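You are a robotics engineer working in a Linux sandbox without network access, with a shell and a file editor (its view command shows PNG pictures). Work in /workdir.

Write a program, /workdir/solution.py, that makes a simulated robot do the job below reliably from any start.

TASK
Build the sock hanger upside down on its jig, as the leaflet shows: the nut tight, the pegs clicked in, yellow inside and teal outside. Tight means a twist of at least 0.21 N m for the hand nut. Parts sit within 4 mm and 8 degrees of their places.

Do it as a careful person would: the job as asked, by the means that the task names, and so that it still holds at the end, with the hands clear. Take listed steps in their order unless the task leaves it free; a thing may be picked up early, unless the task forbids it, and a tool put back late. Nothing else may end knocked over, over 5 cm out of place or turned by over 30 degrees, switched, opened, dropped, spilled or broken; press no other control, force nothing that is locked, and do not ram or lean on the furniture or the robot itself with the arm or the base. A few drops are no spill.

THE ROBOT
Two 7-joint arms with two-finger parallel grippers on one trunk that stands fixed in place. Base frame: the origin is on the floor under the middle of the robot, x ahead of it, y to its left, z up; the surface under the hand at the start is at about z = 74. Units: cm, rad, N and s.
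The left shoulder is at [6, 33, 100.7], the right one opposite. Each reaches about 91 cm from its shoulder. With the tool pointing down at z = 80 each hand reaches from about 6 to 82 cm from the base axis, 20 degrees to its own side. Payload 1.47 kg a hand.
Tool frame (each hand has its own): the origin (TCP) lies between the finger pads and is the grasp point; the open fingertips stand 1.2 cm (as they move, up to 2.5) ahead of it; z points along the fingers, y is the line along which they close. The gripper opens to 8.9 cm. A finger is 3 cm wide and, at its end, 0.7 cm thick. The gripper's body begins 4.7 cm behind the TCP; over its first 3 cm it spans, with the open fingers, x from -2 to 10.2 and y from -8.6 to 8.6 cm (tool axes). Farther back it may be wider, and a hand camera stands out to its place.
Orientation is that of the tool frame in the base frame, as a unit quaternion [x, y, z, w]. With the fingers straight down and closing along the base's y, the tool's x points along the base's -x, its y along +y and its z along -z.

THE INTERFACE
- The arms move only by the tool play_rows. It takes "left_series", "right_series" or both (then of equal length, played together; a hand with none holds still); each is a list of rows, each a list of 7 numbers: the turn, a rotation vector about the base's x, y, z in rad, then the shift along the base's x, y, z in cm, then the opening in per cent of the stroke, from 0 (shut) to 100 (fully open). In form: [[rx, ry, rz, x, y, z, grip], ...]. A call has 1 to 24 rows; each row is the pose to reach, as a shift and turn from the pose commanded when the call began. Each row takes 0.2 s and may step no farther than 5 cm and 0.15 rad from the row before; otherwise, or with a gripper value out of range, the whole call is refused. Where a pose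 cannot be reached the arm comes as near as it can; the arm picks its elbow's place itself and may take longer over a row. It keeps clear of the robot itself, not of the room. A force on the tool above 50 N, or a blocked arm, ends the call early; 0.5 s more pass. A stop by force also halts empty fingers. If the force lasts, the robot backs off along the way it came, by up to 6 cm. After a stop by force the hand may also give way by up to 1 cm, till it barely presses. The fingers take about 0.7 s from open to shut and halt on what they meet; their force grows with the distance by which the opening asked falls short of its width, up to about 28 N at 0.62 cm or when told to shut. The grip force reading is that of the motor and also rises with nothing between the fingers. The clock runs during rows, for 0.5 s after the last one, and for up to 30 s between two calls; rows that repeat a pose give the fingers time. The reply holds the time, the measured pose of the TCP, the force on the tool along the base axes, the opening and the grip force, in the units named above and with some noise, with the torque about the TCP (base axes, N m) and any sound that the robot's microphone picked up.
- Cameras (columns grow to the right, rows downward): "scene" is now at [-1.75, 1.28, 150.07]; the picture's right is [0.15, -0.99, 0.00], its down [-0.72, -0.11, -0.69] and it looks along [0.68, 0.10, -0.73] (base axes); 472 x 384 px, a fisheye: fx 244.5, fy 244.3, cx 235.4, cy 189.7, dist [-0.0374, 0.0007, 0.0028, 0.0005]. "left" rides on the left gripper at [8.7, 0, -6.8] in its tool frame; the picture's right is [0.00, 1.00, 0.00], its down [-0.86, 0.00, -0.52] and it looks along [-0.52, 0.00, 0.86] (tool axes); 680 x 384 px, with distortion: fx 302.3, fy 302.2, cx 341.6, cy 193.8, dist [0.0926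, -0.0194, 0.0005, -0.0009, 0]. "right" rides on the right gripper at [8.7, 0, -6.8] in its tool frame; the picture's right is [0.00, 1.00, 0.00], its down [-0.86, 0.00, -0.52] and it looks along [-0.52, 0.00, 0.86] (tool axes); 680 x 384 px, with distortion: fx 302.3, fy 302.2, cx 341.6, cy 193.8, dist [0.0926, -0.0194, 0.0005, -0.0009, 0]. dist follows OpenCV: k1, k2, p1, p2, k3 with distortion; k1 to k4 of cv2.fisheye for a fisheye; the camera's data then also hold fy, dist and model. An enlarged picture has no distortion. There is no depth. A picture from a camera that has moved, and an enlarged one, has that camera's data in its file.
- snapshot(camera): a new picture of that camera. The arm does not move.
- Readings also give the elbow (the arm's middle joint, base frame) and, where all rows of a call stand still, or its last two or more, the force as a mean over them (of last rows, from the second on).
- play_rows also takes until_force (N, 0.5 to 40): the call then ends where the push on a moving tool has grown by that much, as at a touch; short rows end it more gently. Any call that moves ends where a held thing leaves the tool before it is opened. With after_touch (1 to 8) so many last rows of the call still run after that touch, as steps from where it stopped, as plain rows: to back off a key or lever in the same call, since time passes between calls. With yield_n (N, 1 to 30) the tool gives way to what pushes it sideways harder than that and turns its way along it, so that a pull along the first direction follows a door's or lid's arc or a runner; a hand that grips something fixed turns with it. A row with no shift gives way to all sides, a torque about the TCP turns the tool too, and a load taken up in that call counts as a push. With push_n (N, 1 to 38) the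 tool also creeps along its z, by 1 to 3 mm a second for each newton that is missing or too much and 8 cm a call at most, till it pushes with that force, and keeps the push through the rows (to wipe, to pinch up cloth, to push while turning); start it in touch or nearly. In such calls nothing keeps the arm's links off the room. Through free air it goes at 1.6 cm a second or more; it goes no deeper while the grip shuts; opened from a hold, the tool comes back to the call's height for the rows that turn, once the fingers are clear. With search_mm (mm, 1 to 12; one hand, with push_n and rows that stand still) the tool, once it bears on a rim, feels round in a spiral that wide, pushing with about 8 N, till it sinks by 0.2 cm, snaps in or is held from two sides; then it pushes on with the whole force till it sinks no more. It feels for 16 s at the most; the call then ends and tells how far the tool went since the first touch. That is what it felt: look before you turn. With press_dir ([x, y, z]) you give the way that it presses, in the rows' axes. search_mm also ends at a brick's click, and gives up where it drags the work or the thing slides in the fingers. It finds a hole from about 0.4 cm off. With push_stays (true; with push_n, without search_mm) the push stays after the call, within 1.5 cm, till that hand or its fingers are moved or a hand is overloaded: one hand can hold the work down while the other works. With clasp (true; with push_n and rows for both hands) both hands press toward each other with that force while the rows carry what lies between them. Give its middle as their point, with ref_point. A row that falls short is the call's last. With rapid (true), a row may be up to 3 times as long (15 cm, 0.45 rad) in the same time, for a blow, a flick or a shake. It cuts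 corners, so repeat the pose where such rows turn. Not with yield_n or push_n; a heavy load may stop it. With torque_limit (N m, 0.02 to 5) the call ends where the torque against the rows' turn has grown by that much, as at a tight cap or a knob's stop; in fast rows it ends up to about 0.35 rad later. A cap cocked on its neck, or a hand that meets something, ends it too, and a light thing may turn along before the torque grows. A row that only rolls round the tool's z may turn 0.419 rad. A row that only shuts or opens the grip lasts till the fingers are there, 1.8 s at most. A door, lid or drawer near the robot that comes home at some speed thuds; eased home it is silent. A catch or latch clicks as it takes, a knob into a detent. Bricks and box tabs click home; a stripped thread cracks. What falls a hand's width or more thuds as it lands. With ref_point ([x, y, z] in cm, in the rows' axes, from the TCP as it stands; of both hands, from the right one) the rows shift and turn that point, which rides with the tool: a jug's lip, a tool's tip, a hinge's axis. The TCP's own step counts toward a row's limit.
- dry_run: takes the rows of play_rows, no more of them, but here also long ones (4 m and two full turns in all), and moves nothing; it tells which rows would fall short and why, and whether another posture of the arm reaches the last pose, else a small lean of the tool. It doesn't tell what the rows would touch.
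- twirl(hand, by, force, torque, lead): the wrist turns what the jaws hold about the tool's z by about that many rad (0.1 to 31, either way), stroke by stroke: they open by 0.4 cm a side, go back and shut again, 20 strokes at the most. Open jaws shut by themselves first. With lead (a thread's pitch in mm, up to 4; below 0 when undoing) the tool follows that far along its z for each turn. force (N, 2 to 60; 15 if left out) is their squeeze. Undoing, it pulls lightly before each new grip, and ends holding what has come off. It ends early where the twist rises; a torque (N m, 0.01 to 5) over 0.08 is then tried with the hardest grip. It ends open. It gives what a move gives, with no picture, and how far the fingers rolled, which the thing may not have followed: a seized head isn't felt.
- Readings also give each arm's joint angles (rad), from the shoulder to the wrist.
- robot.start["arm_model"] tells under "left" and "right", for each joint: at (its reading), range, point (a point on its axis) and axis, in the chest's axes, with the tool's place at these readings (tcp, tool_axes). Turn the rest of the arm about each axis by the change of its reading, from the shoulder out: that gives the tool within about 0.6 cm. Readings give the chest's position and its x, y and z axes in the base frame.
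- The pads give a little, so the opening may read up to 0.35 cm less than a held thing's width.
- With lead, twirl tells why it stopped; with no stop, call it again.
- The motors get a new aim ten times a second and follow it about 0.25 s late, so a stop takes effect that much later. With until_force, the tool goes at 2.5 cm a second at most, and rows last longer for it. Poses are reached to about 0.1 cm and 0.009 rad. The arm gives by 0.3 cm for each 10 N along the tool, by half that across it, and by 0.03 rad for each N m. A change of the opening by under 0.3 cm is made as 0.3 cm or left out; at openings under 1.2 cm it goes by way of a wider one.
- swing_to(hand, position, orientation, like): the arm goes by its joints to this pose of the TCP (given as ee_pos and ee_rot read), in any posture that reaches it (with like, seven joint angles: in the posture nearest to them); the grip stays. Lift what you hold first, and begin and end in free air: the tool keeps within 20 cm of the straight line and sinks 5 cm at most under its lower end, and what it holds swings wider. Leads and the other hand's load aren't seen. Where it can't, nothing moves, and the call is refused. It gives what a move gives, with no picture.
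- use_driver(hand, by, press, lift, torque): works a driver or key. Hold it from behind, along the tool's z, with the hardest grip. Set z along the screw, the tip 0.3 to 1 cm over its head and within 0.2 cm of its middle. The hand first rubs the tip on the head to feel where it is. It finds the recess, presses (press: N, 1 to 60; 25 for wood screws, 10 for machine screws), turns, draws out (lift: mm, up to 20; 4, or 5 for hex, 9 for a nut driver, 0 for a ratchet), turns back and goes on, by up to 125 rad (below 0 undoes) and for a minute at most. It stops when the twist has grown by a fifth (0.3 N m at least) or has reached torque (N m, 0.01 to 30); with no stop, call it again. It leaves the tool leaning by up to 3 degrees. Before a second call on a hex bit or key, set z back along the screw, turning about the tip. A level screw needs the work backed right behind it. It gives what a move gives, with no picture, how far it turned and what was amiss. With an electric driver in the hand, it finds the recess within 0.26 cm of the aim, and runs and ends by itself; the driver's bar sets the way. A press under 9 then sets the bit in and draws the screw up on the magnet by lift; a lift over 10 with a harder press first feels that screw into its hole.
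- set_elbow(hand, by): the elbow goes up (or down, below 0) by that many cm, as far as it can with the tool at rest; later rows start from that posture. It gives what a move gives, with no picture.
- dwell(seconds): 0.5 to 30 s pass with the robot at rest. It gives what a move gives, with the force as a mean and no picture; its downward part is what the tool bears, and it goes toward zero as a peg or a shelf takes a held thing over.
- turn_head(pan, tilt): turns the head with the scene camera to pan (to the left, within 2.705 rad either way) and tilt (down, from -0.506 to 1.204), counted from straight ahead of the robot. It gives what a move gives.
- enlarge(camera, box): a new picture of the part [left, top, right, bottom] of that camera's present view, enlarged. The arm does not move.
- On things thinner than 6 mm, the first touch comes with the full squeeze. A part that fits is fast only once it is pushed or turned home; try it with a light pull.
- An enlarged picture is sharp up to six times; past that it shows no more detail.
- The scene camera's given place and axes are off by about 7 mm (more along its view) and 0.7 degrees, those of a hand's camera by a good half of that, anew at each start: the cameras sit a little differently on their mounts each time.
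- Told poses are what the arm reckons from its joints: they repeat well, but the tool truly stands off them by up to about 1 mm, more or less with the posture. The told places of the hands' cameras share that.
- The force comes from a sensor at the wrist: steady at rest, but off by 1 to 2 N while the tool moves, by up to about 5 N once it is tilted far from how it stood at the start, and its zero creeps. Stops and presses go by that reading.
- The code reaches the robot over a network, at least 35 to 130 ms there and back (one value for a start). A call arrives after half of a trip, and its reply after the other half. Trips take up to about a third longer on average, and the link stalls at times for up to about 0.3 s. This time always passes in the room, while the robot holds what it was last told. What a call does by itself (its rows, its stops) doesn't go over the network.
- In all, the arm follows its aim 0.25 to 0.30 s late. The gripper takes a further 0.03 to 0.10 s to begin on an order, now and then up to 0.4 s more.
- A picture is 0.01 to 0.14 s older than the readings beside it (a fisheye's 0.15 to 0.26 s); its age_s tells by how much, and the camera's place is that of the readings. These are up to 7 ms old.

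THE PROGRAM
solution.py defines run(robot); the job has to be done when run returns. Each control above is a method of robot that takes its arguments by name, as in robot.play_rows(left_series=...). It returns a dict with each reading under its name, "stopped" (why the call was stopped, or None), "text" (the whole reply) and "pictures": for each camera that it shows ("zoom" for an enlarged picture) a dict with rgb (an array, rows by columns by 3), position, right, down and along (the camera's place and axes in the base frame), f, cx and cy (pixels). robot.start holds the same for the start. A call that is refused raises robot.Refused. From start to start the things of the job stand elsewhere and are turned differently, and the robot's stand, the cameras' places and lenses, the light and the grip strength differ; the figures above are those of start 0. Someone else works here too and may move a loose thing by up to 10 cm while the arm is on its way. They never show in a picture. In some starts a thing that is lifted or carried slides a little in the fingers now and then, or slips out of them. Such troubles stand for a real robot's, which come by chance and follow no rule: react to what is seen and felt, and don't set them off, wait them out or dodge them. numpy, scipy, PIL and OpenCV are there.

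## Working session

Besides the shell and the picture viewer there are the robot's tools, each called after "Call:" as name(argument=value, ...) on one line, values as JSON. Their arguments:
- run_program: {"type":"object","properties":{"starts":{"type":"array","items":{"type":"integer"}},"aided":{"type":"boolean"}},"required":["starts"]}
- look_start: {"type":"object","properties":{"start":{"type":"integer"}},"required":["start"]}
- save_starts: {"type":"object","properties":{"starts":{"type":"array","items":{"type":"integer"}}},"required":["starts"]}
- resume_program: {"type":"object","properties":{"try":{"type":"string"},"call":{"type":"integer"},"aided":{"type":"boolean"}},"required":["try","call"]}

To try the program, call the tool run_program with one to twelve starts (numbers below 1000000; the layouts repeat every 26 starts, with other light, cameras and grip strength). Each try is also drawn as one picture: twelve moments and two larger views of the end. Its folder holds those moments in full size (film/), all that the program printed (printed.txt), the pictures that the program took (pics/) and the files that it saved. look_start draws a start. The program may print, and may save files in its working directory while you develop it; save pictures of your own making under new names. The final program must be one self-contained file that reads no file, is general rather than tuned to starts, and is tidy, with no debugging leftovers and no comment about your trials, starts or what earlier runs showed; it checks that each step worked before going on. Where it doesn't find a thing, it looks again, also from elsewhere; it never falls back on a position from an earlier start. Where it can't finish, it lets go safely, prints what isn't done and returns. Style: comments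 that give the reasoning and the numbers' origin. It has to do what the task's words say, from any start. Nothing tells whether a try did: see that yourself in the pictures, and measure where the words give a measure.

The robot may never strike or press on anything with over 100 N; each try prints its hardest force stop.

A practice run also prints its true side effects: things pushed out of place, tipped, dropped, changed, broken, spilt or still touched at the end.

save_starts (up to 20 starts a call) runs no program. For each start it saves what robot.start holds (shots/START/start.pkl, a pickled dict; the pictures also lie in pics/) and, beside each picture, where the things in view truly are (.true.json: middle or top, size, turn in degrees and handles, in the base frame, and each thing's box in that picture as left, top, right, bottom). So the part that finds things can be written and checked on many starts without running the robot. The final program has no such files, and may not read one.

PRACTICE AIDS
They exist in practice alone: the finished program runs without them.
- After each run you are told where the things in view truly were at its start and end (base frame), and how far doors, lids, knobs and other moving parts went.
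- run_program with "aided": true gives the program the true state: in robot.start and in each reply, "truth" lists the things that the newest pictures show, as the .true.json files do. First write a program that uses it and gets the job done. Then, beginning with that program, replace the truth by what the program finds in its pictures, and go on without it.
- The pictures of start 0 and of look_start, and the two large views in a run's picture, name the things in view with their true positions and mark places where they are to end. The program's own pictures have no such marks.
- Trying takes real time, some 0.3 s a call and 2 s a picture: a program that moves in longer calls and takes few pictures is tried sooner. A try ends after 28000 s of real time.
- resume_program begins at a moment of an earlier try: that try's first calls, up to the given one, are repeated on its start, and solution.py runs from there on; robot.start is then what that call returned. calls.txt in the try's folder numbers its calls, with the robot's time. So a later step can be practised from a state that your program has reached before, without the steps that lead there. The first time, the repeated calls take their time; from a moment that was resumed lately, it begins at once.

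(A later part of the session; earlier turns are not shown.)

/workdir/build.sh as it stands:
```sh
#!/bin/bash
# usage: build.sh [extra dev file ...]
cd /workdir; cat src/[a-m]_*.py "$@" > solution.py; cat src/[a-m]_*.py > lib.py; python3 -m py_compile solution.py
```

Call:
run_program(starts=[300,301,302,303,304,305,306,307,308,309,310,311], aided=false)

```text
start 300: the program ran to its end; ended at 905 s after 545 calls; force stops 0; side effects: none; picture: runs/048_start300/film.png
truly, at the start (base frame, cm): hanger arm middle [46.8, 21.0, 74.7], turned 108.0 degrees; hanger arm middle [48.9, 5.2, 74.7], turned -124.0 degrees; hanger arm middle [56.5, 21.9, 74.7], turned 107.0 degrees; hanger arm middle [62.6, 19.1, 74.7], turned 94.0 degrees; hanger arm middle [66.8, 22.9, 74.7], turned 98.0 degrees; hanger arm middle [84.0, 16.1, 74.7], turned 47.0 degrees; locking disc middle [77.8, -27.0, 74.8], turned 101.0 degrees; hand nut middle [67.7, -27.4, 74.7], turned -58.0 degrees; yellow swivel peg middle [48.3, -34.1, 78.3], turned -103.0 degrees; yellow swivel peg middle [47.3, -38.5, 78.3], turned -103.0 degrees; yellow swivel peg middle [46.3, -42.9, 78.3], turned -103.0 degrees; yellow swivel peg middle [52.4, -35.0, 78.3], turned -103.0 degrees; yellow swivel peg middle [51.4, -39.4, 78.3], turned -103.0 degrees; yellow swivel peg middle [50.4, -43.8, 78.3], turned -103.0 degrees; teal swivel peg middle [56.5, -35.9, 78.3], turned -103.0 degrees; teal swivel peg middle [55.5, -40.3, 78.3], turned -103.0 degrees
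truly, at the end (base frame, cm): hanger arm middle [68.3, -15.7, 82.4], turned -32.0 degrees; hanger arm middle [53.1, -15.3, 82.4], turned -150.0 degrees; hanger arm middle [60.7, -19.8, 82.4], turned -90.0 degrees; hanger arm middle [68.6, -6.7, 82.4], turned 30.0 degrees; hanger arm middle [61.0, -2.2, 82.4], turned 90.0 degrees; hanger arm middle [53.2, -6.4, 82.4], turned 150.0 degrees; locking disc middle [60.9, -11.0, 83.9], turned 129.0 degrees; hand nut middle [60.9, -11.0, 85.4], turned -61.0 degrees; yellow swivel peg middle [53.5, -6.6, 85.9], turned -30.0 degrees; yellow swivel peg middle [53.4, -15.1, 85.9], turned -151.0 degrees; yellow swivel peg middle [68.3, -6.8, 85.9], turned -150.0 degrees; teal swivel peg middle [48.2, -18.1, 85.9], turned -150.0 degrees; teal swivel peg middle [73.4, -3.8, 85.9], turned -150.0 degrees; teal swivel peg middle [48.3, -3.7, 85.9], turned -31.0 degrees
The sock hanger is built.

start 301: the program ran to its end; ended at 796 s after 464 calls; force stops 0; side effects: none; picture: runs/048_start301/film.png
truly, at the start (base frame, cm): hanger arm middle [61.1, 28.3, 74.7], turned -27.0 degrees; hanger arm middle [63.3, -15.5, 74.7], turned -87.0 degrees; hanger arm middle [61.7, 17.4, 74.7], turned 5.0 degrees; hanger arm middle [45.2, 21.0, 74.7], turned 69.0 degrees; hanger arm middle [53.4, 5.9, 74.7], turned 159.0 degrees; hanger arm middle [35.0, 18.6, 74.7], turned -70.0 degrees; locking disc middle [61.1, -37.0, 74.8], turned 103.0 degrees; hand nut middle [70.8, -48.3, 74.7], turned 91.0 degrees; yellow swivel peg middle [35.4, -35.3, 78.3], turned -71.0 degrees; yellow swivel peg middle [36.8, -39.5, 78.3], turned -71.0 degrees; yellow swivel peg middle [38.3, -43.8, 78.3], turned -71.0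 degrees; yellow swivel peg middle [39.4, -33.9, 78.3], turned -71.0 degrees; yellow swivel peg middle [40.8, -38.2, 78.3], turned -71.0 degrees; yellow swivel peg middle [42.3, -42.4, 78.3], turned -71.0 degrees; teal swivel peg middle [43.3, -32.6, 78.3], turned -71.0 degrees; teal swivel peg middle [44.8, -36.8, 78.3], turned -71.0 degrees
truly, at the end (base frame, cm): hanger arm middle [38.1, -15.1, 82.4], turned -153.0 degrees; hanger arm middle [38.4, -6.5, 82.4], turned 150.0 degrees; hanger arm middle [53.4, -16.0, 82.4], turned -33.0 degrees; hanger arm middle [53.8, -7.0, 82.4], turned 28.0 degrees; hanger arm middle [46.1, -2.3, 82.4], turned 90.0 degrees; hanger arm middle [45.3, -19.9, 82.4], turned -95.0 degrees; locking disc middle [46.0, -11.1, 83.9], turned 131.0 degrees; hand nut middle [46.0, -11.1, 85.4], turned 112.0 degrees; yellow swivel peg middle [38.7, -6.7, 86.0], turned -31.0 degrees; yellow swivel peg middle [53.5, -7.2, 85.9], turned 28.0 degrees; yellow swivel peg middle [45.3, -19.6, 85.9], turned -94.0 degrees; yellow swivel peg middle [53.1, -15.8, 85.9], turned -33.0 degrees; yellow swivel peg middle [38.4, -15.0, 85.9], turned -153.0 degrees; yellow swivel peg middle [46.1, -2.7, 85.9], turned -90.0 degrees; teal swivel peg middle [33.5, -3.6, 85.9], turned -31.0 degrees; teal swivel peg middle [33.1, -17.7, 85.9], turned 27.0 degrees
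The sock hanger is built.

start 302: the program ran to its end; ended at 758 s after 461 calls; force stops 0; side effects: none; picture: runs/048_start302/film.png
truly, at the start (base frame, cm): hanger arm middle [35.5, 14.8, 74.7], turned -100.0 degrees; hanger arm middle [36.6, 35.0, 74.7], turned 135.0 degrees; hanger arm middle [47.6, 18.8, 74.7], turned 82.0 degrees; hanger arm middle [51.4, 22.6, 74.7], turned 89.0 degrees; hanger arm middle [64.5, 16.5, 74.7], turned -78.0 degrees; hanger arm middle [57.3, 20.2, 74.7], turned 77.0 degrees; locking disc middle [69.3, -50.6, 74.8], turned 65.0 degrees; hand nut middle [34.3, -46.6, 74.7], turned -47.0 degrees; yellow swivel peg middle [38.3, -25.3, 78.3], turned -104.0 degrees; yellow swivel peg middle [37.2, -29.7, 78.3], turned -104.0 degrees; yellow swivel peg middle [36.2, -34.1, 78.3], turned -104.0 degrees; yellow swivel peg middle [42.4, -26.3, 78.3], turned -104.0 degrees; yellow swivel peg middle [41.3, -30.7, 78.3], turned -104.0 degrees; yellow swivel peg middle [40.2, -35.0, 78.3], turned -104.0 degrees; teal swivel peg middle [46.5, -27.3, 78.3], turned -104.0 degrees; teal swivel peg middle [45.4, -31.7, 78.3], turned -104.0 degrees
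truly, at the end (base frame, cm): hanger arm middle [43.3, -10.5, 82.4], turned -149.0 degrees; hanger arm middle [43.1, -1.8, 82.4], turned 153.0 degrees; hanger arm middle [58.4, -1.5, 82.4], turned 32.0 degrees; hanger arm middle [58.5, -10.5, 82.4], turned -31.0 degrees; hanger arm middle [50.9, -14.9, 82.4], turned -90.0 degrees; hanger arm middle [50.7, 2.8, 82.4], turned 92.0 degrees; locking disc middle [50.9, -6.0, 83.9], turned 126.0 degrees; hand nut middle [50.9, -6.0, 85.4], turned 10.0 degrees; yellow swivel peg middle [43.6, -10.3, 85.9], turned -149.0 degrees; yellow swivel peg middle [43.4, -2.0, 85.9], turned -29.0 degrees; yellow swivel peg middle [58.1, -1.7, 85.9], turned -149.0 degrees; yellow swivel peg middle [50.9, -14.5, 85.9], turned -89.0 degrees; yellow swivel peg middle [58.2, -10.3, 85.9], turned -31.0 degrees; yellow swivel peg middle [50.8, 2.5, 85.9], turned -89.0 degrees; teal swivel peg middle [38.4, -13.5, 85.9], turned -149.0 degrees; teal swivel peg middle [51.0, -20.5, 85.9], turned -89.0 degrees
The sock hanger is built.

start 303: the program ran to its end; ended at 858 s after 498 calls; force stops 0; side effects: none; picture: runs/048_start303/film.png
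truly, at the start (base frame, cm): hanger arm middle [57.2, 42.4, 74.7], turned -61.0 degrees; hanger arm middle [35.6, 33.5, 74.7], turned 110.0 degrees; hanger arm middle [72.3, 37.9, 74.7], turned 124.0 degrees; hanger arm middle [47.9, 28.9, 74.7], turned 25.0 degrees; hanger arm middle [37.1, 48.8, 74.7], turned 66.0 degrees; hanger arm middle [69.8, 18.0, 74.7], turned -70.0 degrees; locking disc middle [67.1, -12.6, 74.8], turned -41.0 degrees; hand nut middle [69.0, -31.0, 74.7], turned 176.0 degrees; yellow swivel peg middle [37.7, -6.2, 78.3], turned -96.0 degrees; yellow swivel peg middle [37.2, -10.7, 78.3], turned -96.0 degrees; yellow swivel peg middle [36.8, -15.2, 78.3], turned -96.0 degrees; yellow swivel peg middle [41.8, -6.6, 78.3], turned -96.0 degrees; yellow swivel peg middle [41.4, -11.1, 78.3], turned -96.0 degrees; yellow swivel peg middle [41.0, -15.6, 78.3], turned -96.0 degrees; teal swivel peg middle [46.0, -7.0, 78.3], turned -96.0 degrees; teal swivel peg middle [45.6, -11.5, 78.3], turned -96.0 degrees
truly, at the end (base frame, cm): hanger arm middle [50.7, 0.1, 82.4], turned -91.0 degrees; hanger arm middle [51.0, 17.8, 82.4], turned 90.0 degrees; hanger arm middle [58.6, 13.2, 82.4], turned 29.0 degrees; hanger arm middle [43.2, 4.5, 82.4], turned -149.0 degrees; hanger arm middle [43.3, 13.3, 82.4], turned 151.0 degrees; hanger arm middle [58.6, 4.4, 82.4], turned -30.0 degrees; locking disc middle [51.0, 8.9, 83.9], turned -12.0 degrees; hand nut middle [50.9, 8.9, 85.4], turned -157.0 degrees; yellow swivel peg middle [58.3, 13.0, 85.9], turned -151.0 degrees; yellow swivel peg middle [43.6, 13.1, 85.9], turned -29.0 degrees; yellow swivel peg middle [50.7, 0.4, 85.9], turned -91.0 degrees; yellow swivel peg middle [58.3, 4.6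, 85.9], turned -30.0 degrees; yellow swivel peg middle [51.0, 17.4, 85.9], turned -91.0 degrees; yellow swivel peg middle [43.5, 4.7, 85.9], turned -150.0 degrees; teal swivel peg middle [38.4, 1.7, 85.9], turned 30.0 degrees; teal swivel peg middle [51.0, 23.4, 85.9], turned -90.0 degrees
The sock hanger is built.

start 304: the program ran to its end; ended at 877 s after 532 calls; force stops 0; side effects: none; picture: runs/048_start304/film.png
truly, at the start (base frame, cm): hanger arm middle [65.3, 22.2, 74.7], turned 3.0 degrees; hanger arm middle [49.0, 22.5, 74.7], turned -51.0 degrees; hanger arm middle [51.8, 42.1, 74.7], turned -95.0 degrees; hanger arm middle [82.5, 37.1, 74.7], turned 55.0 degrees; hanger arm middle [70.3, 37.7, 74.7], turned -135.0 degrees; hanger arm middle [77.8, 23.1, 74.7], turned -112.0 degrees; locking disc middle [76.0, -23.9, 74.8], turned 29.0 degrees; hand nut middle [59.7, -35.7, 74.7], turned 162.0 degrees; yellow swivel peg middle [53.3, -15.9, 78.3], turned -114.0 degrees; yellow swivel peg middle [51.5, -20.0, 78.3], turned -114.0 degrees; yellow swivel peg middle [49.7, -24.1, 78.3], turned -114.0 degrees; yellow swivel peg middle [57.1, -17.6, 78.3], turned -114.0 degrees; yellow swivel peg middle [55.3, -21.7, 78.3], turned -114.0 degrees; yellow swivel peg middle [53.5, -25.9, 78.3], turned -114.0 degrees; teal swivel peg middle [61.0, -19.3, 78.3], turned -114.0 degrees; teal swivel peg middle [59.2, -23.4, 78.3], turned -114.0 degrees
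truly, at the end (base frame, cm): hanger arm middle [61.0, 12.7, 82.4], turned 91.0 degrees; hanger arm middle [53.3, -0.4, 82.4], turned -151.0 degrees; hanger arm middle [68.6, -0.7, 82.4], turned -31.0 degrees; hanger arm middle [60.9, -5.0, 82.4], turned -90.0 degrees; hanger arm middle [68.7, 8.2, 82.4], turned 30.0 degrees; hanger arm middle [53.4, 8.3, 82.4], turned 151.0 degrees; locking disc middle [61.0, 4.0, 83.9], turned 60.0 degrees; hand nut middle [61.0, 3.9, 85.4], turned -170.0 degrees; yellow swivel peg middle [68.4, 8.1, 85.9], turned -151.0 degrees; yellow swivel peg middle [60.9, -4.6, 85.9], turned -89.0 degrees; yellow swivel peg middle [53.6, -0.3, 85.9], turned -150.0 degrees; yellow swivel peg middle [68.3, -0.5, 85.9], turned -31.0 degrees; yellow swivel peg middle [53.7, 8.1, 85.9], turned -31.0 degrees; teal swivel peg middle [73.4, -3.6, 85.9], turned -31.0 degrees; teal swivel peg middle [48.3, -3.2, 85.9], turned -151.0 degrees; teal swivel peg middle [60.9, 18.4, 85.9], turned -90.0 degrees
Trouble: the bar was not taken: the fingers closed to 0.0 cm
The sock hanger is built.

start 305: the program ran to its end; ended at 889 s after 517 calls; force stops 0; side effects: none; picture: runs/048_start305/film.png
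truly, at the start (base frame, cm): hanger arm middle [58.8, 16.0, 74.7], turned 36.0 degrees; hanger arm middle [49.9, 28.0, 74.7], turned 19.0 degrees; hanger arm middle [42.8, -7.4, 74.7], turned -86.0 degrees; hanger arm middle [47.4, 11.3, 74.7], turned -95.0 degrees; hanger arm middle [62.1, 30.6, 74.7], turned -91.0 degrees; hanger arm middle [88.5, 12.7, 74.7], turned -165.0 degrees; locking disc middle [75.9, -35.4, 74.8], turned -108.0 degrees; hand nut middle [45.1, -21.9, 74.7], turned 116.0 degrees; yellow swivel peg middle [50.8, -28.1, 78.3], turned -103.0 degrees; yellow swivel peg middle [49.7, -32.5, 78.3], turned -103.0 degrees; yellow swivel peg middle [48.7, -36.9, 78.3], turned -103.0 degrees; yellow swivel peg middle [54.9, -29.1, 78.3], turned -103.0 degrees; yellow swivel peg middle [53.8, -33.5, 78.3], turned -103.0 degrees; yellow swivel peg middle [52.8, -37.9, 78.3], turned -103.0 degrees; teal swivel peg middle [58.9, -30.1, 78.3], turned -103.0 degrees; teal swivel peg middle [57.9, -34.4, 78.3], turned -103.0 degrees
truly, at the end (base frame, cm): hanger arm middle [68.6, -1.6, 82.4], turned 31.0 degrees; hanger arm middle [60.8, -14.8, 82.4], turned -91.0 degrees; hanger arm middle [53.3, -1.6, 82.4], turned 152.0 degrees; hanger arm middle [53.3, -10.4, 82.4], turned -149.0 degrees; hanger arm middle [68.3, -10.8, 82.4], turned -34.0 degrees; hanger arm middle [60.9, 2.8, 82.4], turned 92.0 degrees; locking disc middle [61.0, -6.0, 83.9], turned -81.0 degrees; hand nut middle [60.9, -6.0, 85.4], turned 111.0 degrees; yellow swivel peg middle [53.6, -10.2, 85.9], turned -149.0 degrees; teal swivel peg middle [48.5, -13.3, 85.9], turned -150.0 degrees; teal swivel peg middle [48.3, 1.1, 85.9], turned -30.0 degrees
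The sock hanger is built.

start 306: the program ran to its end; ended at 937 s after 564 calls; force stops 0; side effects: none; picture: runs/048_start306/film.png
truly, at the start (base frame, cm): hanger arm middle [46.6, 25.5, 74.7], turned 66.0 degrees; hanger arm middle [52.8, 35.3, 74.7], turned 89.0 degrees; hanger arm middle [65.8, 23.7, 74.7], turned 98.0 degrees; hanger arm middle [58.8, 28.2, 74.7], turned 97.0 degrees; hanger arm middle [77.4, 31.0, 74.7], turned 165.0 degrees; hanger arm middle [75.4, 18.1, 74.7], turned 126.0 degrees; locking disc middle [49.3, -38.8, 74.8], turned 55.0 degrees; hand nut middle [86.6, -19.3, 74.7], turned -9.0 degrees; yellow swivel peg middle [51.6, -10.0, 78.3], turned -109.0 degrees; yellow swivel peg middle [50.1, -14.2, 78.3], turned -109.0 degrees; yellow swivel peg middle [48.6, -18.5, 78.3], turned -109.0 degrees; yellow swivel peg middle [55.5, -11.4, 78.3], turned -109.0 degrees; yellow swivel peg middle [54.1, -15.6, 78.3], turned -109.0 degrees; yellow swivel peg middle [52.6, -19.9, 78.3], turned -109.0 degrees; teal swivel peg middle [59.5, -12.7, 78.3], turned -109.0 degrees; teal swivel peg middle [58.0, -17.0, 78.3], turned -109.0 degrees
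truly, at the end (base frame, cm): hanger arm middle [60.4, -4.9, 82.4], turned -93.0 degrees; hanger arm middle [68.3, -1.0, 82.4], turned -33.0 degrees; hanger arm middle [61.3, 12.7, 82.4], turned 89.0 degrees; hanger arm middle [68.7, 8.0, 82.4], turned 29.0 degrees; hanger arm middle [53.5, 8.6, 82.4], turned 149.0 degrees; hanger arm middle [53.1, -0.2, 82.4], turned -152.0 degrees; locking disc middle [61.0, 3.9, 83.9], turned 81.0 degrees; hand nut middle [60.9, 3.9, 85.4], turned 46.0 degrees; yellow swivel peg middle [53.4, 0.0, 85.9], turned -152.0 degrees; yellow swivel peg middle [61.2, 12.4, 85.9], turned -92.0 degrees; yellow swivel peg middle [53.8, 8.4, 85.9], turned -33.0 degrees; yellow swivel peg middle [60.4, -4.6, 85.9], turned -94.0 degrees; yellow swivel peg middle [68.4, 7.9, 85.9], turned -152.0 degrees; yellow swivel peg middle [68.0, -0.8, 85.9], turned -33.0 degrees; teal swivel peg middle [61.3, 18.4, 85.9], turned -91.0 degrees; teal swivel peg middle [73.7, 10.8, 85.9], turned 28.0 degrees
The sock hanger is built.

start 307: the program ran to its end; ended at 869 s after 530 calls; force stops 0; side effects: none; picture: runs/048_start307/film.png
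truly, at the start (base frame, cm): hanger arm middle [52.2, 7.8, 74.7], turned 113.0 degrees; hanger arm middle [53.2, 26.3, 74.7], turned -107.0 degrees; hanger arm middle [62.3, 19.4, 74.7], turned 77.0 degrees; hanger arm middle [69.5, 5.6, 74.7], turned 3.0 degrees; hanger arm middle [44.1, 13.7, 74.7], turned 96.0 degrees; hanger arm middle [76.2, 18.5, 74.7], turned -15.0 degrees; locking disc middle [79.3, -53.5, 74.8], turned 50.0 degrees; hand nut middle [70.0, -40.6, 74.7], turned -83.0 degrees; yellow swivel peg middle [51.6, -33.3, 78.3], turned -110.0 degrees; yellow swivel peg middle [50.1, -37.6, 78.3], turned -110.0 degrees; yellow swivel peg middle [48.6, -41.8, 78.3], turned -110.0 degrees; yellow swivel peg middle [55.6, -34.8, 78.3], turned -110.0 degrees; yellow swivel peg middle [54.1, -39.0, 78.3], turned -110.0 degrees; yellow swivel peg middle [52.5, -43.2, 78.3], turned -110.0 degrees; teal swivel peg middle [59.5, -36.2, 78.3], turned -110.0 degrees; teal swivel peg middle [58.0, -40.4, 78.3], turned -110.0 degrees
truly, at the end (base frame, cm): hanger arm middle [60.7, -2.2, 82.4], turned 92.0 degrees; hanger arm middle [61.0, -19.9, 82.4], turned -89.0 degrees; hanger arm middle [53.2, -15.6, 82.4], turned -148.0 degrees; hanger arm middle [53.2, -6.8, 82.4], turned 152.0 degrees; hanger arm middle [68.5, -6.5, 82.4], turned 32.0 degrees; hanger arm middle [68.5, -15.4, 82.4], turned -29.0 degrees; locking disc middle [60.9, -11.0, 83.9], turned 80.0 degrees; hand nut middle [60.9, -11.0, 85.4], turned -56.0 degrees; yellow swivel peg middle [60.9, -19.5, 85.9], turned -89.0 degrees; yellow swivel peg middle [53.5, -15.4, 85.9], turned -149.0 degrees; yellow swivel peg middle [53.5, -6.9, 85.9], turned -29.0 degrees; yellow swivel peg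 middle [68.2, -6.7, 85.9], turned -149.0 degrees; yellow swivel peg middle [68.2, -15.3, 85.9], turned -30.0 degrees; yellow swivel peg middle [60.7, -2.5, 85.9], turned -88.0 degrees; teal swivel peg middle [73.3, -3.6, 85.8], turned -149.0 degrees; teal swivel peg middle [60.5, 3.5, 85.9], turned -88.0 degrees
Trouble: the bar was not taken: the fingers closed to 0.0 cm
The sock hanger is built.

start 308: the program ran to its end; ended at 4150 s after 2253 calls; force stops 0; side effects: none; picture: runs/048_start308/film.png
truly, at the start (base frame, cm): hanger arm middle [34.3, 14.4, 74.7], turned 52.0 degrees; hanger arm middle [46.3, 15.1, 74.7], turned 105.0 degrees; hanger arm middle [41.6, 17.6, 74.7], turned 91.0 degrees; hanger arm middle [65.2, -9.1, 74.7], turned -116.0 degrees; hanger arm middle [57.2, 20.0, 74.7], turned 99.0 degrees; hanger arm middle [61.0, 7.3, 74.7], turned -155.0 degrees; locking disc middle [36.7, -58.4, 74.8], turned -70.0 degrees; hand nut middle [56.3, -52.8, 74.7], turned 162.0 degrees; yellow swivel peg middle [28.6, -30.5, 78.3], turned -89.0 degrees; yellow swivel peg middle [28.7, -35.0, 78.3], turned -89.0 degrees; yellow swivel peg middle [28.8, -39.5, 78.3], turned -89.0 degrees; yellow swivel peg middle [32.8, -30.4, 78.3], turned -89.0 degrees; yellow swivel peg middle [32.9, -34.9, 78.3], turned -89.0 degrees; yellow swivel peg middle [33.0, -39.4, 78.3], turned -89.0 degrees; teal swivel peg middle [37.0, -30.4, 78.3], turned -89.0 degrees; teal swivel peg middle [37.1, -34.9, 78.3], turned -89.0 degrees
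truly, at the end (base frame, cm): hanger arm middle [54.8, -14.2, 82.4], turned -19.0 degrees; hanger arm middle [45.1, -2.4, 82.4], turned 93.0 degrees; hanger arm middle [47.7, -20.5, 82.4], turned -80.0 degrees; hanger arm middle [37.8, -8.3, 82.4], turned 160.0 degrees; hanger arm middle [52.0, -5.7, 82.4], turned 44.0 degrees; hanger arm middle [39.7, -17.5, 82.4], turned -133.0 degrees; locking disc middle [53.2, -19.4, 82.5], turned -96.0 degrees; hand nut middle [34.8, -13.0, 82.4], turned 146.0 degrees; yellow swivel peg middle [28.6, -30.5, 78.3], turned -89.0 degrees; yellow swivel peg middle [28.7, -35.0, 78.3], turned -89.0 degrees; yellow swivel peg middle [28.8, -39.5, 78.3], turned -89.0 degrees; yellow swivel peg middle [32.8, -30.4, 78.3], turned -89.0 degrees; yellow swivel peg middle [32.9, -34.9, 78.3], turned -89.0 degrees; yellow swivel peg middle [33.0, -39.4, 78.3], turned -89.0 degrees; teal swivel peg middle [37.0, -30.4, 78.3], turned -89.0 degrees; teal swivel peg middle [37.1, -34.9, 78.3], turned -89.0 degrees
Trouble: the bar did not stay on
Trouble: stopped in row 8 (right hand): the held thing left the tool; the commanded pose is now the measured one
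Trouble: a bar has left its pin
Trouble: a bar has left its pin
Trouble: the bar was not taken: the fingers closed to 0.0 cm
Trouble: a bar has left its pin
Trouble: the bar was not taken: the fingers closed to 0.0 cm
Trouble: the bar was not taken: the fingers closed to 0.0 cm
Trouble: the disc was not taken: it is caught
Trouble: a bar has left its pin
Trouble: a bar has left its pin
Trouble: something lies where the disc was to rest
Trouble: the bar was not taken: the fingers closed to 0.0 cm
Trouble: a bar has left its pin
Trouble: the bar did not stay on
Trouble: a bar has left its pin
Not finished: it took too many tries. Still to be fitted: 1 x bar, 1 x disc, 1 x nut, 6 x yellow peg, 6 x teal peg

start 309: the program ran to its end; ended at 1308 s after 849 calls; force stops 1, the hardest at 50 N; side effects: none; picture: runs/048_start309/film.png
truly, at the start (base frame, cm): hanger arm middle [48.2, 59.0, 74.7], turned -19.0 degrees; hanger arm middle [40.2, 45.8, 74.7], turned 95.0 degrees; hanger arm middle [31.7, 50.8, 74.7], turned 111.0 degrees; hanger arm middle [44.7, 46.1, 74.7], turned 96.0 degrees; hanger arm middle [49.4, 45.3, 74.7], turned -80.0 degrees; hanger arm middle [65.1, 32.9, 74.7], turned -127.0 degrees; locking disc middle [71.2, -12.7, 74.8], turned 174.0 degrees; hand nut middle [31.5, 8.7, 74.7], turned -161.0 degrees; yellow swivel peg middle [42.8, 3.0, 78.3], turned -114.0 degrees; yellow swivel peg middle [41.0, -1.1, 78.3], turned -114.0 degrees; yellow swivel peg middle [39.1, -5.2, 78.3], turned -114.0 degrees; yellow swivel peg middle [46.6, 1.2, 78.3], turned -114.0 degrees; yellow swivel peg middle [44.8, -2.9, 78.3], turned -114.0 degrees; yellow swivel peg middle [42.9, -7.0, 78.3], turned -114.0 degrees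; teal swivel peg middle [50.5, -0.5, 78.3], turned -114.0 degrees; teal swivel peg middle [48.6, -4.6, 78.3], turned -114.0 degrees
truly, at the end (base frame, cm): hanger arm middle [53.6, 14.8, 82.4], turned -28.0 degrees; hanger arm middle [53.4, 23.5, 82.4], turned 32.0 degrees; hanger arm middle [38.2, 23.4, 82.4], turned 150.0 degrees; hanger arm middle [45.7, 27.8, 82.4], turned 92.0 degrees; hanger arm middle [38.2, 14.5, 82.4], turned -150.0 degrees; hanger arm middle [46.0, 10.1, 82.4], turned -89.0 degrees; locking disc middle [45.8, 18.9, 83.9], turned 68.0 degrees; hand nut middle [45.9, 19.0, 85.4], turned -63.0 degrees; yellow swivel peg middle [46.0, 10.5, 85.9], turned -86.0 degrees; yellow swivel peg middle [53.1, 23.3, 85.9], turned -149.0 degrees; yellow swivel peg middle [38.5, 23.3, 85.9], turned -31.0 degrees; yellow swivel peg middle [38.5, 14.7, 85.9], turned -149.0 degrees; yellow swivel peg middle [45.7, 27.4, 85.9], turned -89.0 degrees; yellow swivel peg middle [53.3, 14.9, 85.9], turned 151.0 degrees; teal swivel peg middle [58.2, 26.5, 85.9], turned -148.0 degrees; teal swivel peg middle [58.6, 12.1, 85.9], turned -28.0 degrees
Trouble: the nut did not run down the thread
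The sock hanger is built.

start 310: the program ran to its end; ended at 841 s after 512 calls; force stops 0; side effects: none; picture: runs/048_start310/film.png
truly, at the start (base frame, cm): hanger arm middle [41.6, 18.0, 74.7], turned 59.0 degrees; hanger arm middle [72.9, 23.4, 74.7], turned 90.0 degrees; hanger arm middle [47.1, 42.5, 74.7], turned -113.0 degrees; hanger arm middle [52.8, 24.7, 74.7], turned -122.0 degrees; hanger arm middle [61.2, 30.2, 74.7], turned -96.0 degrees; hanger arm middle [76.8, 36.9, 74.7], turned 29.0 degrees; locking disc middle [64.0, -26.5, 74.8], turned -1.0 degrees; hand nut middle [71.1, -7.3, 74.7], turned -151.0 degrees; yellow swivel peg middle [39.2, -21.8, 78.3], turned -93.0 degrees; yellow swivel peg middle [39.0, -26.3, 78.3], turned -93.0 degrees; yellow swivel peg middle [38.7, -30.8, 78.3], turned -93.0 degrees; yellow swivel peg middle [43.4, -22.0, 78.3], turned -93.0 degrees; yellow swivel peg middle [43.2, -26.5, 78.3], turned -93.0 degrees; yellow swivel peg middle [42.9, -31.0, 78.3], turned -93.0 degrees; teal swivel peg middle [47.6, -22.3, 78.3], turned -93.0 degrees; teal swivel peg middle [47.4, -26.8, 78.3], turned -93.0 degrees
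truly, at the end (base frame, cm): hanger arm middle [63.5, 8.4, 82.4], turned 31.0 degrees; hanger arm middle [55.7, 12.8, 82.4], turned 92.0 degrees; hanger arm middle [48.2, 8.3, 82.4], turned 151.0 degrees; hanger arm middle [48.3, -0.6, 82.4], turned -149.0 degrees; hanger arm middle [56.0, -4.9, 82.4], turned -89.0 degrees; hanger arm middle [63.5, -0.6, 82.4], turned -30.0 degrees; locking disc middle [56.0, 4.0, 83.9], turned 27.0 degrees; hand nut middle [55.9, 3.9, 85.4], turned -154.0 degrees; yellow swivel peg middle [55.7, 12.5, 85.9], turned -88.0 degrees; yellow swivel peg middle [48.6, -0.4, 85.9], turned -150.0 degrees; yellow swivel peg middle [63.2, 8.2, 85.9], turned -150.0 degrees; yellow swivel peg middle [63.2, -0.4, 85.9], turned -30.0 degrees; yellow swivel peg middle [48.5, 8.1, 85.9], turned -30.0 degrees; teal swivel peg middle [55.5, 18.4, 85.9], turned -88.0 degrees; teal swivel peg middle [43.5, -3.5, 85.9], turned 31.0 degrees; teal swivel peg middle [68.4, 11.3, 85.9], turned -150.0 degrees
The sock hanger is built.

start 311: the program ran to its end; ended at 805 s after 474 calls; force stops 0; side effects: none; picture: runs/048_start311/film.png
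truly, at the start (base frame, cm): hanger arm middle [65.6, 38.2, 74.7], turned -46.0 degrees; hanger arm middle [53.2, 36.6, 74.7], turned 113.0 degrees; hanger arm middle [31.8, 19.7, 74.7], turned -22.0 degrees; hanger arm middle [55.7, 22.9, 74.7], turned 141.0 degrees; hanger arm middle [40.0, 32.6, 74.7], turned 88.0 degrees; hanger arm middle [35.6, 42.4, 74.7], turned -178.0 degrees; locking disc middle [50.3, -38.8, 74.8], turned -35.0 degrees; hand nut middle [61.3, -7.4, 74.7], turned 173.0 degrees; yellow swivel peg middle [34.2, -19.0, 78.3], turned -90.0 degrees; yellow swivel peg middle [34.2, -23.5, 78.3], turned -90.0 degrees; yellow swivel peg middle [34.2, -28.0, 78.3], turned -90.0 degrees; yellow swivel peg middle [38.4, -19.0, 78.3], turned -90.0 degrees; yellow swivel peg middle [38.4, -23.5, 78.3], turned -90.0 degrees; yellow swivel peg middle [38.4, -28.0, 78.3], turned -90.0 degrees; teal swivel peg middle [42.6, -19.0, 78.3], turned -90.0 degrees; teal swivel peg middle [42.6, -23.5, 78.3], turned -90.0 degrees
truly, at the end (base frame, cm): hanger arm middle [45.7, -4.9, 82.4], turned -91.0 degrees; hanger arm middle [53.7, 8.1, 82.4], turned 29.0 degrees; hanger arm middle [53.3, -0.9, 82.4], turned -33.0 degrees; hanger arm middle [38.1, -0.3, 82.4], turned -150.0 degrees; hanger arm middle [46.1, 12.7, 82.4], turned 90.0 degrees; hanger arm middle [38.3, 8.5, 82.4], turned 150.0 degrees; locking disc middle [46.0, 3.9, 83.9], turned 23.0 degrees; hand nut middle [45.9, 3.9, 85.4], turned -163.0 degrees; yellow swivel peg middle [38.6, 8.4, 85.9], turned -32.0 degrees; yellow swivel peg middle [38.4, -0.2, 85.9], turned -151.0 degrees; yellow swivel peg middle [53.4, 7.9, 85.9], turned 28.0 degrees; yellow swivel peg middle [45.7, -4.6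, 85.9], turned -91.0 degrees; yellow swivel peg middle [53.0, -0.7, 85.9], turned -33.0 degrees; yellow swivel peg middle [46.1, 12.4, 85.9], turned -91.0 degrees; teal swivel peg middle [46.1, 18.4, 85.8], turned -91.0 degrees; teal swivel peg middle [45.6, -10.6, 85.9], turned -91.0 degrees
The sock hanger is built.
```

View /workdir/runs/048_start308/film.png

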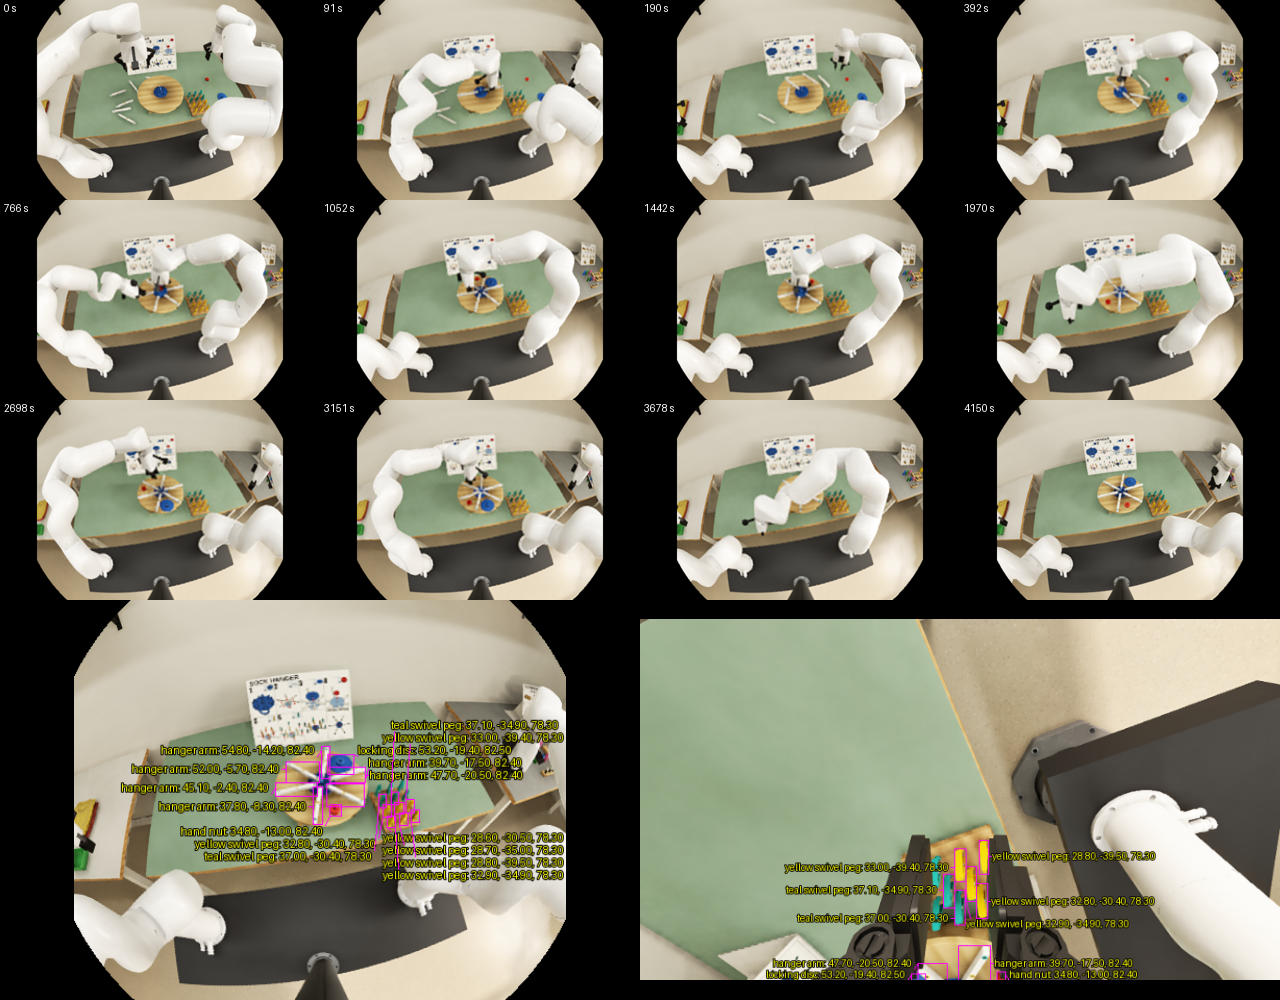

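```bash
cd /workdir && ls runs/048_start308 runs/048_start308/film && ls runs/048_start308/pics | wc -l && head -30 runs/048_start308/calls.txt | cut -c1-220 && cat my/cl.py && cat res.sh && cat rec.py
```

```text
runs/048_start308:
calls.txt
film
film.png
pics
printed.txt
solution.py

runs/048_start308/film:
00_0s.png
01_91s.png
02_190s.png
03_392s.png
04_766s.png
05_1052s.png
06_1442s.png
07_1970s.png
08_2698s.png
09_3151s.png
10_3678s.png
11_4150s.png
746
1 2.4 s play_rows
2 7.7 s play_rows
3 8.7 s play_rows
4 9.9 s set_elbow
5 9.9 s snapshot
6 14.9 s play_rows
7 14.9 s snapshot
8 17.4 s play_rows
9 17.4 s snapshot
10 21.7 s play_rows
11 27.1 s play_rows
12 29.6 s play_rows
13 29.7 s snapshot
14 33.2 s play_rows
15 33.2 s snapshot
16 37.1 s play_rows
17 37.1 s snapshot
18 39.7 s play_rows
19 41.1 s play_rows
20 41.9 s play_rows
21 42.8 s play_rows
22 45.9 s play_rows
23 47.9 s play_rows
24 47.9 s snapshot
25 48.9 s play_rows
26 51.3 s play_rows
27 52.9 s play_rows
28 54.5 s play_rows
29 54.5 s snapshot
30 59.1 s play_rows
import sys,pickle,numpy as np
L=pickle.load(open(f'runs/{sys.argv[1]}/log.pkl','rb'))
from scipy.spatial.transform import Rotation as R
for i in range(int(sys.argv[2]),min(len(L),int(sys.argv[3])+1)):
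    n,k,r=L[i]
    side='left' if 'left_series' in k or k.get('hand')=='left' or k.get('camera')=='left' else 'right'
    rows=k.get(side+'_series')
    opt={a:b for a,b in k.items() if not a.endswith('series') and a not in('like','position','orientation')}
    if side+'_ee_pos' in r:
        z=R.from_quat(r[side+'_ee_rot']).as_matrix()[:,2]
        print(i,n[:5],side[0],len(rows) if rows else '',np.round(rows[-1][3:6],1) if rows else '',opt or '','->',np.round(r[side+'_ee_pos'],1),'z',z.round(2),'w',r[side+'_grip_width'],'q',np.round(r[side+'_joint angles'],1).tolist() if 'q' in sys.argv else '',(r.get('stopped') or '')[:90],r.get('heard') or '')
    else: print(i,n,opt)
#!/bin/bash
# usage: res.sh RUNDIR CALL  -> dev build that resumes there
cd /workdir; python3 -c "
import pickle,sys
print('\n_STATE='+repr(pickle.load(open('runs/$1/states.pkl','rb'))[$2]))" > my/state.py && shift 2 && ./build.sh my/state.py "$@" rec.py


import pickle as _pk, traceback as _tb, time as _tm
_KINDS={k.name:k for k in NEEDED}
class Rec:
    def __init__(s,robot):
        s._r=robot; s.start=robot.start; s.Refused=robot.Refused; s.log=[('start',{},robot.start)]; s.states={}; s.base=0
        if '_STATE' in globals():
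            st=_pk.loads(_STATE); s.base=st['call']; s.start=dict(s.dwell(seconds=0.5)); s.start['arm_model']=st['arm_model']
    def __getattr__(s,name):
        f=getattr(s._r,name)
        def g(**k):
            r=f(**k); s.log.append((name,k,r)); return r
        return g
def _dump(job):
    b=job.bench; R=job.robot; call=len(R.log)-1+R.base
    R.states[call]=_pk.dumps(dict(call=call,arm_model=R.start['arm_model'],hands=[(h.mount,h.sag,h.parked,h.opening) for h in job.hands],
        bench={k:v for k,v in b.__dict__.items() if k not in('loose','filled','sightings')},loose=[(p.kind.name,p.pose,p.range) for p in b.loose],filled={k.name:v for k,v in b.filled.items()}))
    return call
def _load(job):
    st=_pk.loads(_STATE); b=job.bench=Bench(np.zeros(3),np.eye(4)); b.__dict__.update(st['bench'])
    b.loose=[Part(_KINDS[n],p,r) for n,p,r in st['loose']]; b.filled={_KINDS[n]:v for n,v in st['filled'].items()}
    for h,(h.mount,h.sag,h.parked,h.opening) in zip(job.hands,st['hands']): h.note(h.reply)
_transfer=Job.pick
def _tr(self,kind):
    print('@',_dump(self),kind.name,'cpu %.0f'%_tm.process_time()); return _transfer(self,kind)
Job.pick=_tr
if '_STATE' in globals(): Job.survey=_load
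import builtins as _bi
_said=set()
_dbg=open('dbg.txt','w')
def print(*a):
    t=' '.join(map(str,a)); _dbg.write(t+'\n'); _dbg.flush()
    if t.startswith(('Trouble','No pic','Not fin','The sock','!')) and t[:40] not in _said and (len(_said)<12 or t[0]!='T'): _said.add(t[:40]); _bi.print(t[:150])
_run=run
def run(robot):
    robot=Rec(robot)
    try: _run(robot)
    except Exception: print('!',_tb.format_exc()[-1500:])
    finally:
        _pk.dump(robot.log,open('log.pkl','wb')); _pk.dump(robot.states,open('states.pkl','wb'))
```

```bash
cd /workdir && ls runs/048_start308/pics | head -12; ls runs/048_start308/pics | tail -4; cat runs/048_start308/printed.txt | head -30; awk '{print $1,$2,$4}' runs/048_start308/calls.txt | grep -n snapshot | awk '{print $1,$2}' | cut -d: -f2 | tr '\n' ';' | cut -c1-2500
```

```text
000_left.json
000_left.png
000_right.json
000_right.png
000_scene.json
000_scene.png
006_scene.json
006_scene.png
008_right.json
008_right.png
011_right.json
011_right.png
946_right.json
946_right.png
951_right.json
951_right.png
Trouble: the bar did not stay on
Trouble: stopped in row 8 (right hand): the held thing left the tool; the commanded pose is now the measured one
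Trouble: a bar has left its pin
Trouble: a bar has left its pin
Trouble: the bar was not taken: the fingers closed to 0.0 cm
Trouble: a bar has left its pin
Trouble: the bar was not taken: the fingers closed to 0.0 cm
Trouble: the bar was not taken: the fingers closed to 0.0 cm
Trouble: the disc was not taken: it is caught
Trouble: a bar has left its pin
Trouble: a bar has left its pin
Trouble: something lies where the disc was to rest
Trouble: the bar was not taken: the fingers closed to 0.0 cm
Trouble: a bar has left its pin
Trouble: the bar did not stay on
Trouble: a bar has left its pin
Not finished: it took too many tries. Still to be fitted: 1 x bar, 1 x disc, 1 x nut, 6 x yellow peg, 6 x teal peg
5 9.9;7 14.9;9 17.4;13 29.7;15 33.2;17 37.1;24 47.9;29 54.5;31 59.2;38 70.1;44 94.4;46 98.9;54 112.7;59 118.9;61 122.0;68 132.7;73 138.9;75 140.6;77 143.2;79 147.2;81 150.0;83 153.5;85 156.6;87 158.1;94 166.7;100 177.9;105 192.3;112 203.0;117 207.3;122 211.4;128 234.9;130 237.6;132 239.8;134 242.9;143 255.9;149 262.4;152 269.8;159 280.6;162 290.2;165 299.7;167 312.8;169 319.0;171 323.1;178 338.2;184 345.3;186 350.8;194 363.3;200 370.4;203 380.8;210 391.8;215 397.9;217 400.6;219 406.3;221 411.9;229 427.9;235 435.0;237 440.8;245 456.2;251 463.7;254 473.0;261 483.5;266 489.9;269 497.2;271 501.7;278 513.7;284 520.7;287 530.4;294 542.9;299 549.2;301 551.8;304 557.0;306 560.9;308 566.1;310 570.5;313 576.1;316 583.5;319 589.1;321 594.3;323 599.0;325 602.9;327 606.2;334 619.2;339 625.5;341 627.7;344 633.6;352 646.3;357 654.3;361 666.6;368 677.5;373 684.4;443 830.5;445 832.5;447 835.7;449 838.1;452 842.5;454 846.5;520 971.1;525 976.9;527 980.3;529 982.5;531 987.5;533 992.1;535 997.3;541 1008.4;546 1014.6;548 1016.6;554 1025.1;559 1031.4;561 1034.1;567 1043.2;572 1049.3;574 1052.1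;576 1058.1;578 1063.1;585 1071.8;590 1078.1;592 1082.7;598 1090.6;603 1096.9;605 1099.1;607 1101.7;614 1111.2;619 1119.2;621 1121.1;628 1130.2;633 1137.2;702 1278.8;704 1280.8;706 1284.0;708 1287.8;773 1410.6;778 1416.3;780 1418.8;782 1420.8;784 1423.9;786 1427.9;788 1430.8;790 1434.8;792 1438.4;798 1449.0;803 1455.2;806 1462.8;808 1469.6;810 1472.4;812 1475.8;814 1479.4;816 1483.6;818 1489.9;820 1496.3;822 1499.0;825 1503.4;828 1511.2;834 1523.3;836 1527.5;838 1532.1;841 1539.5;843 1541.8;845 1545.8;848 1553.5;855 1562.1;860 1568.3;862 1570.6;864 1573.3;871 1582.6;876 1590.9;878 1592.8;885 1601.7;890 1608.3;977 1764.2;979 1766.1;981 1769.2;1047 1895.0;1052 1900.7;1054 1903.0;1056 1905.2;1058 1908.8;1060 1911.9;1062 1917.1;1068 1928.3;1073 1933.7;1075 1936.2;1081 1944.0;1086 1950.3;1088 1953.0;1090 1959.6;1093 1967.9;1095 1970.2;1097 1974.8;1100 1980.3;1103 1988.0;1108 2004.0;1110 2007.0;1112 2012.2;1117 2024.9;1119 2029.9;1121 2035.4;1129 2050.8;1134 2055.2;1140 2063.3;1146 2085.9;1151 2092.2;1153 2097.1;1156 2104.4;1160 2117.1;1164 2128.9;1166 2132.1;1168 2134.8;1170 2139.6;1173 2147.5;1180 2162.1;1182 2166.3;1184 2171.4;1186 2178.9;1188 2182.0;1191 2187.9;1194 2195.4;1198 2207.4;1200 2210.4;1202 2215.5;1204 2219.2;1206 2223.7;1208 2228.5;1214 2240.8;1216 2244.7;1218 2250.5;1220 2256.7;1223 2260.6;1225 2265.9;1228 2273.8;1230 2279.9;1233 2284.1;1235 2288.7;1237 2292.2;1246 2310.4;1251 23
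```

```bash
cd /workdir && cat > my/mont.py <<'EOF'
import sys,glob,cv2,numpy as np,os
run,lo,hi=sys.argv[1],int(sys.argv[2]),int(sys.argv[3]); step=int(sys.argv[4]) if len(sys.argv)>4 else 1
fs=sorted((int(os.path.basename(f).split('_')[0]),f) for f in glob.glob(f'runs/{run}/pics/*.png') if 'scene' not in f)
fs=[(n,f) for n,f in fs if lo<=n<=hi][::step][:20]
tiles=[]
for n,f in fs:
    im=cv2.resize(cv2.imread(f),(425,240),interpolation=cv2.INTER_AREA); cv2.putText(im,os.path.basename(f)[:-4],(4,16),0,0.55,(0,0,255),2); tiles.append(im)
while len(tiles)%4: tiles.append(0*tiles[0])
cv2.imwrite('my/mont.png',np.vstack([np.hstack(tiles[i:i+4]) for i in range(0,len(tiles),4)]))
EOF
python3 my/mont.py 048_start308 20 125
```

```text
(no output)
```

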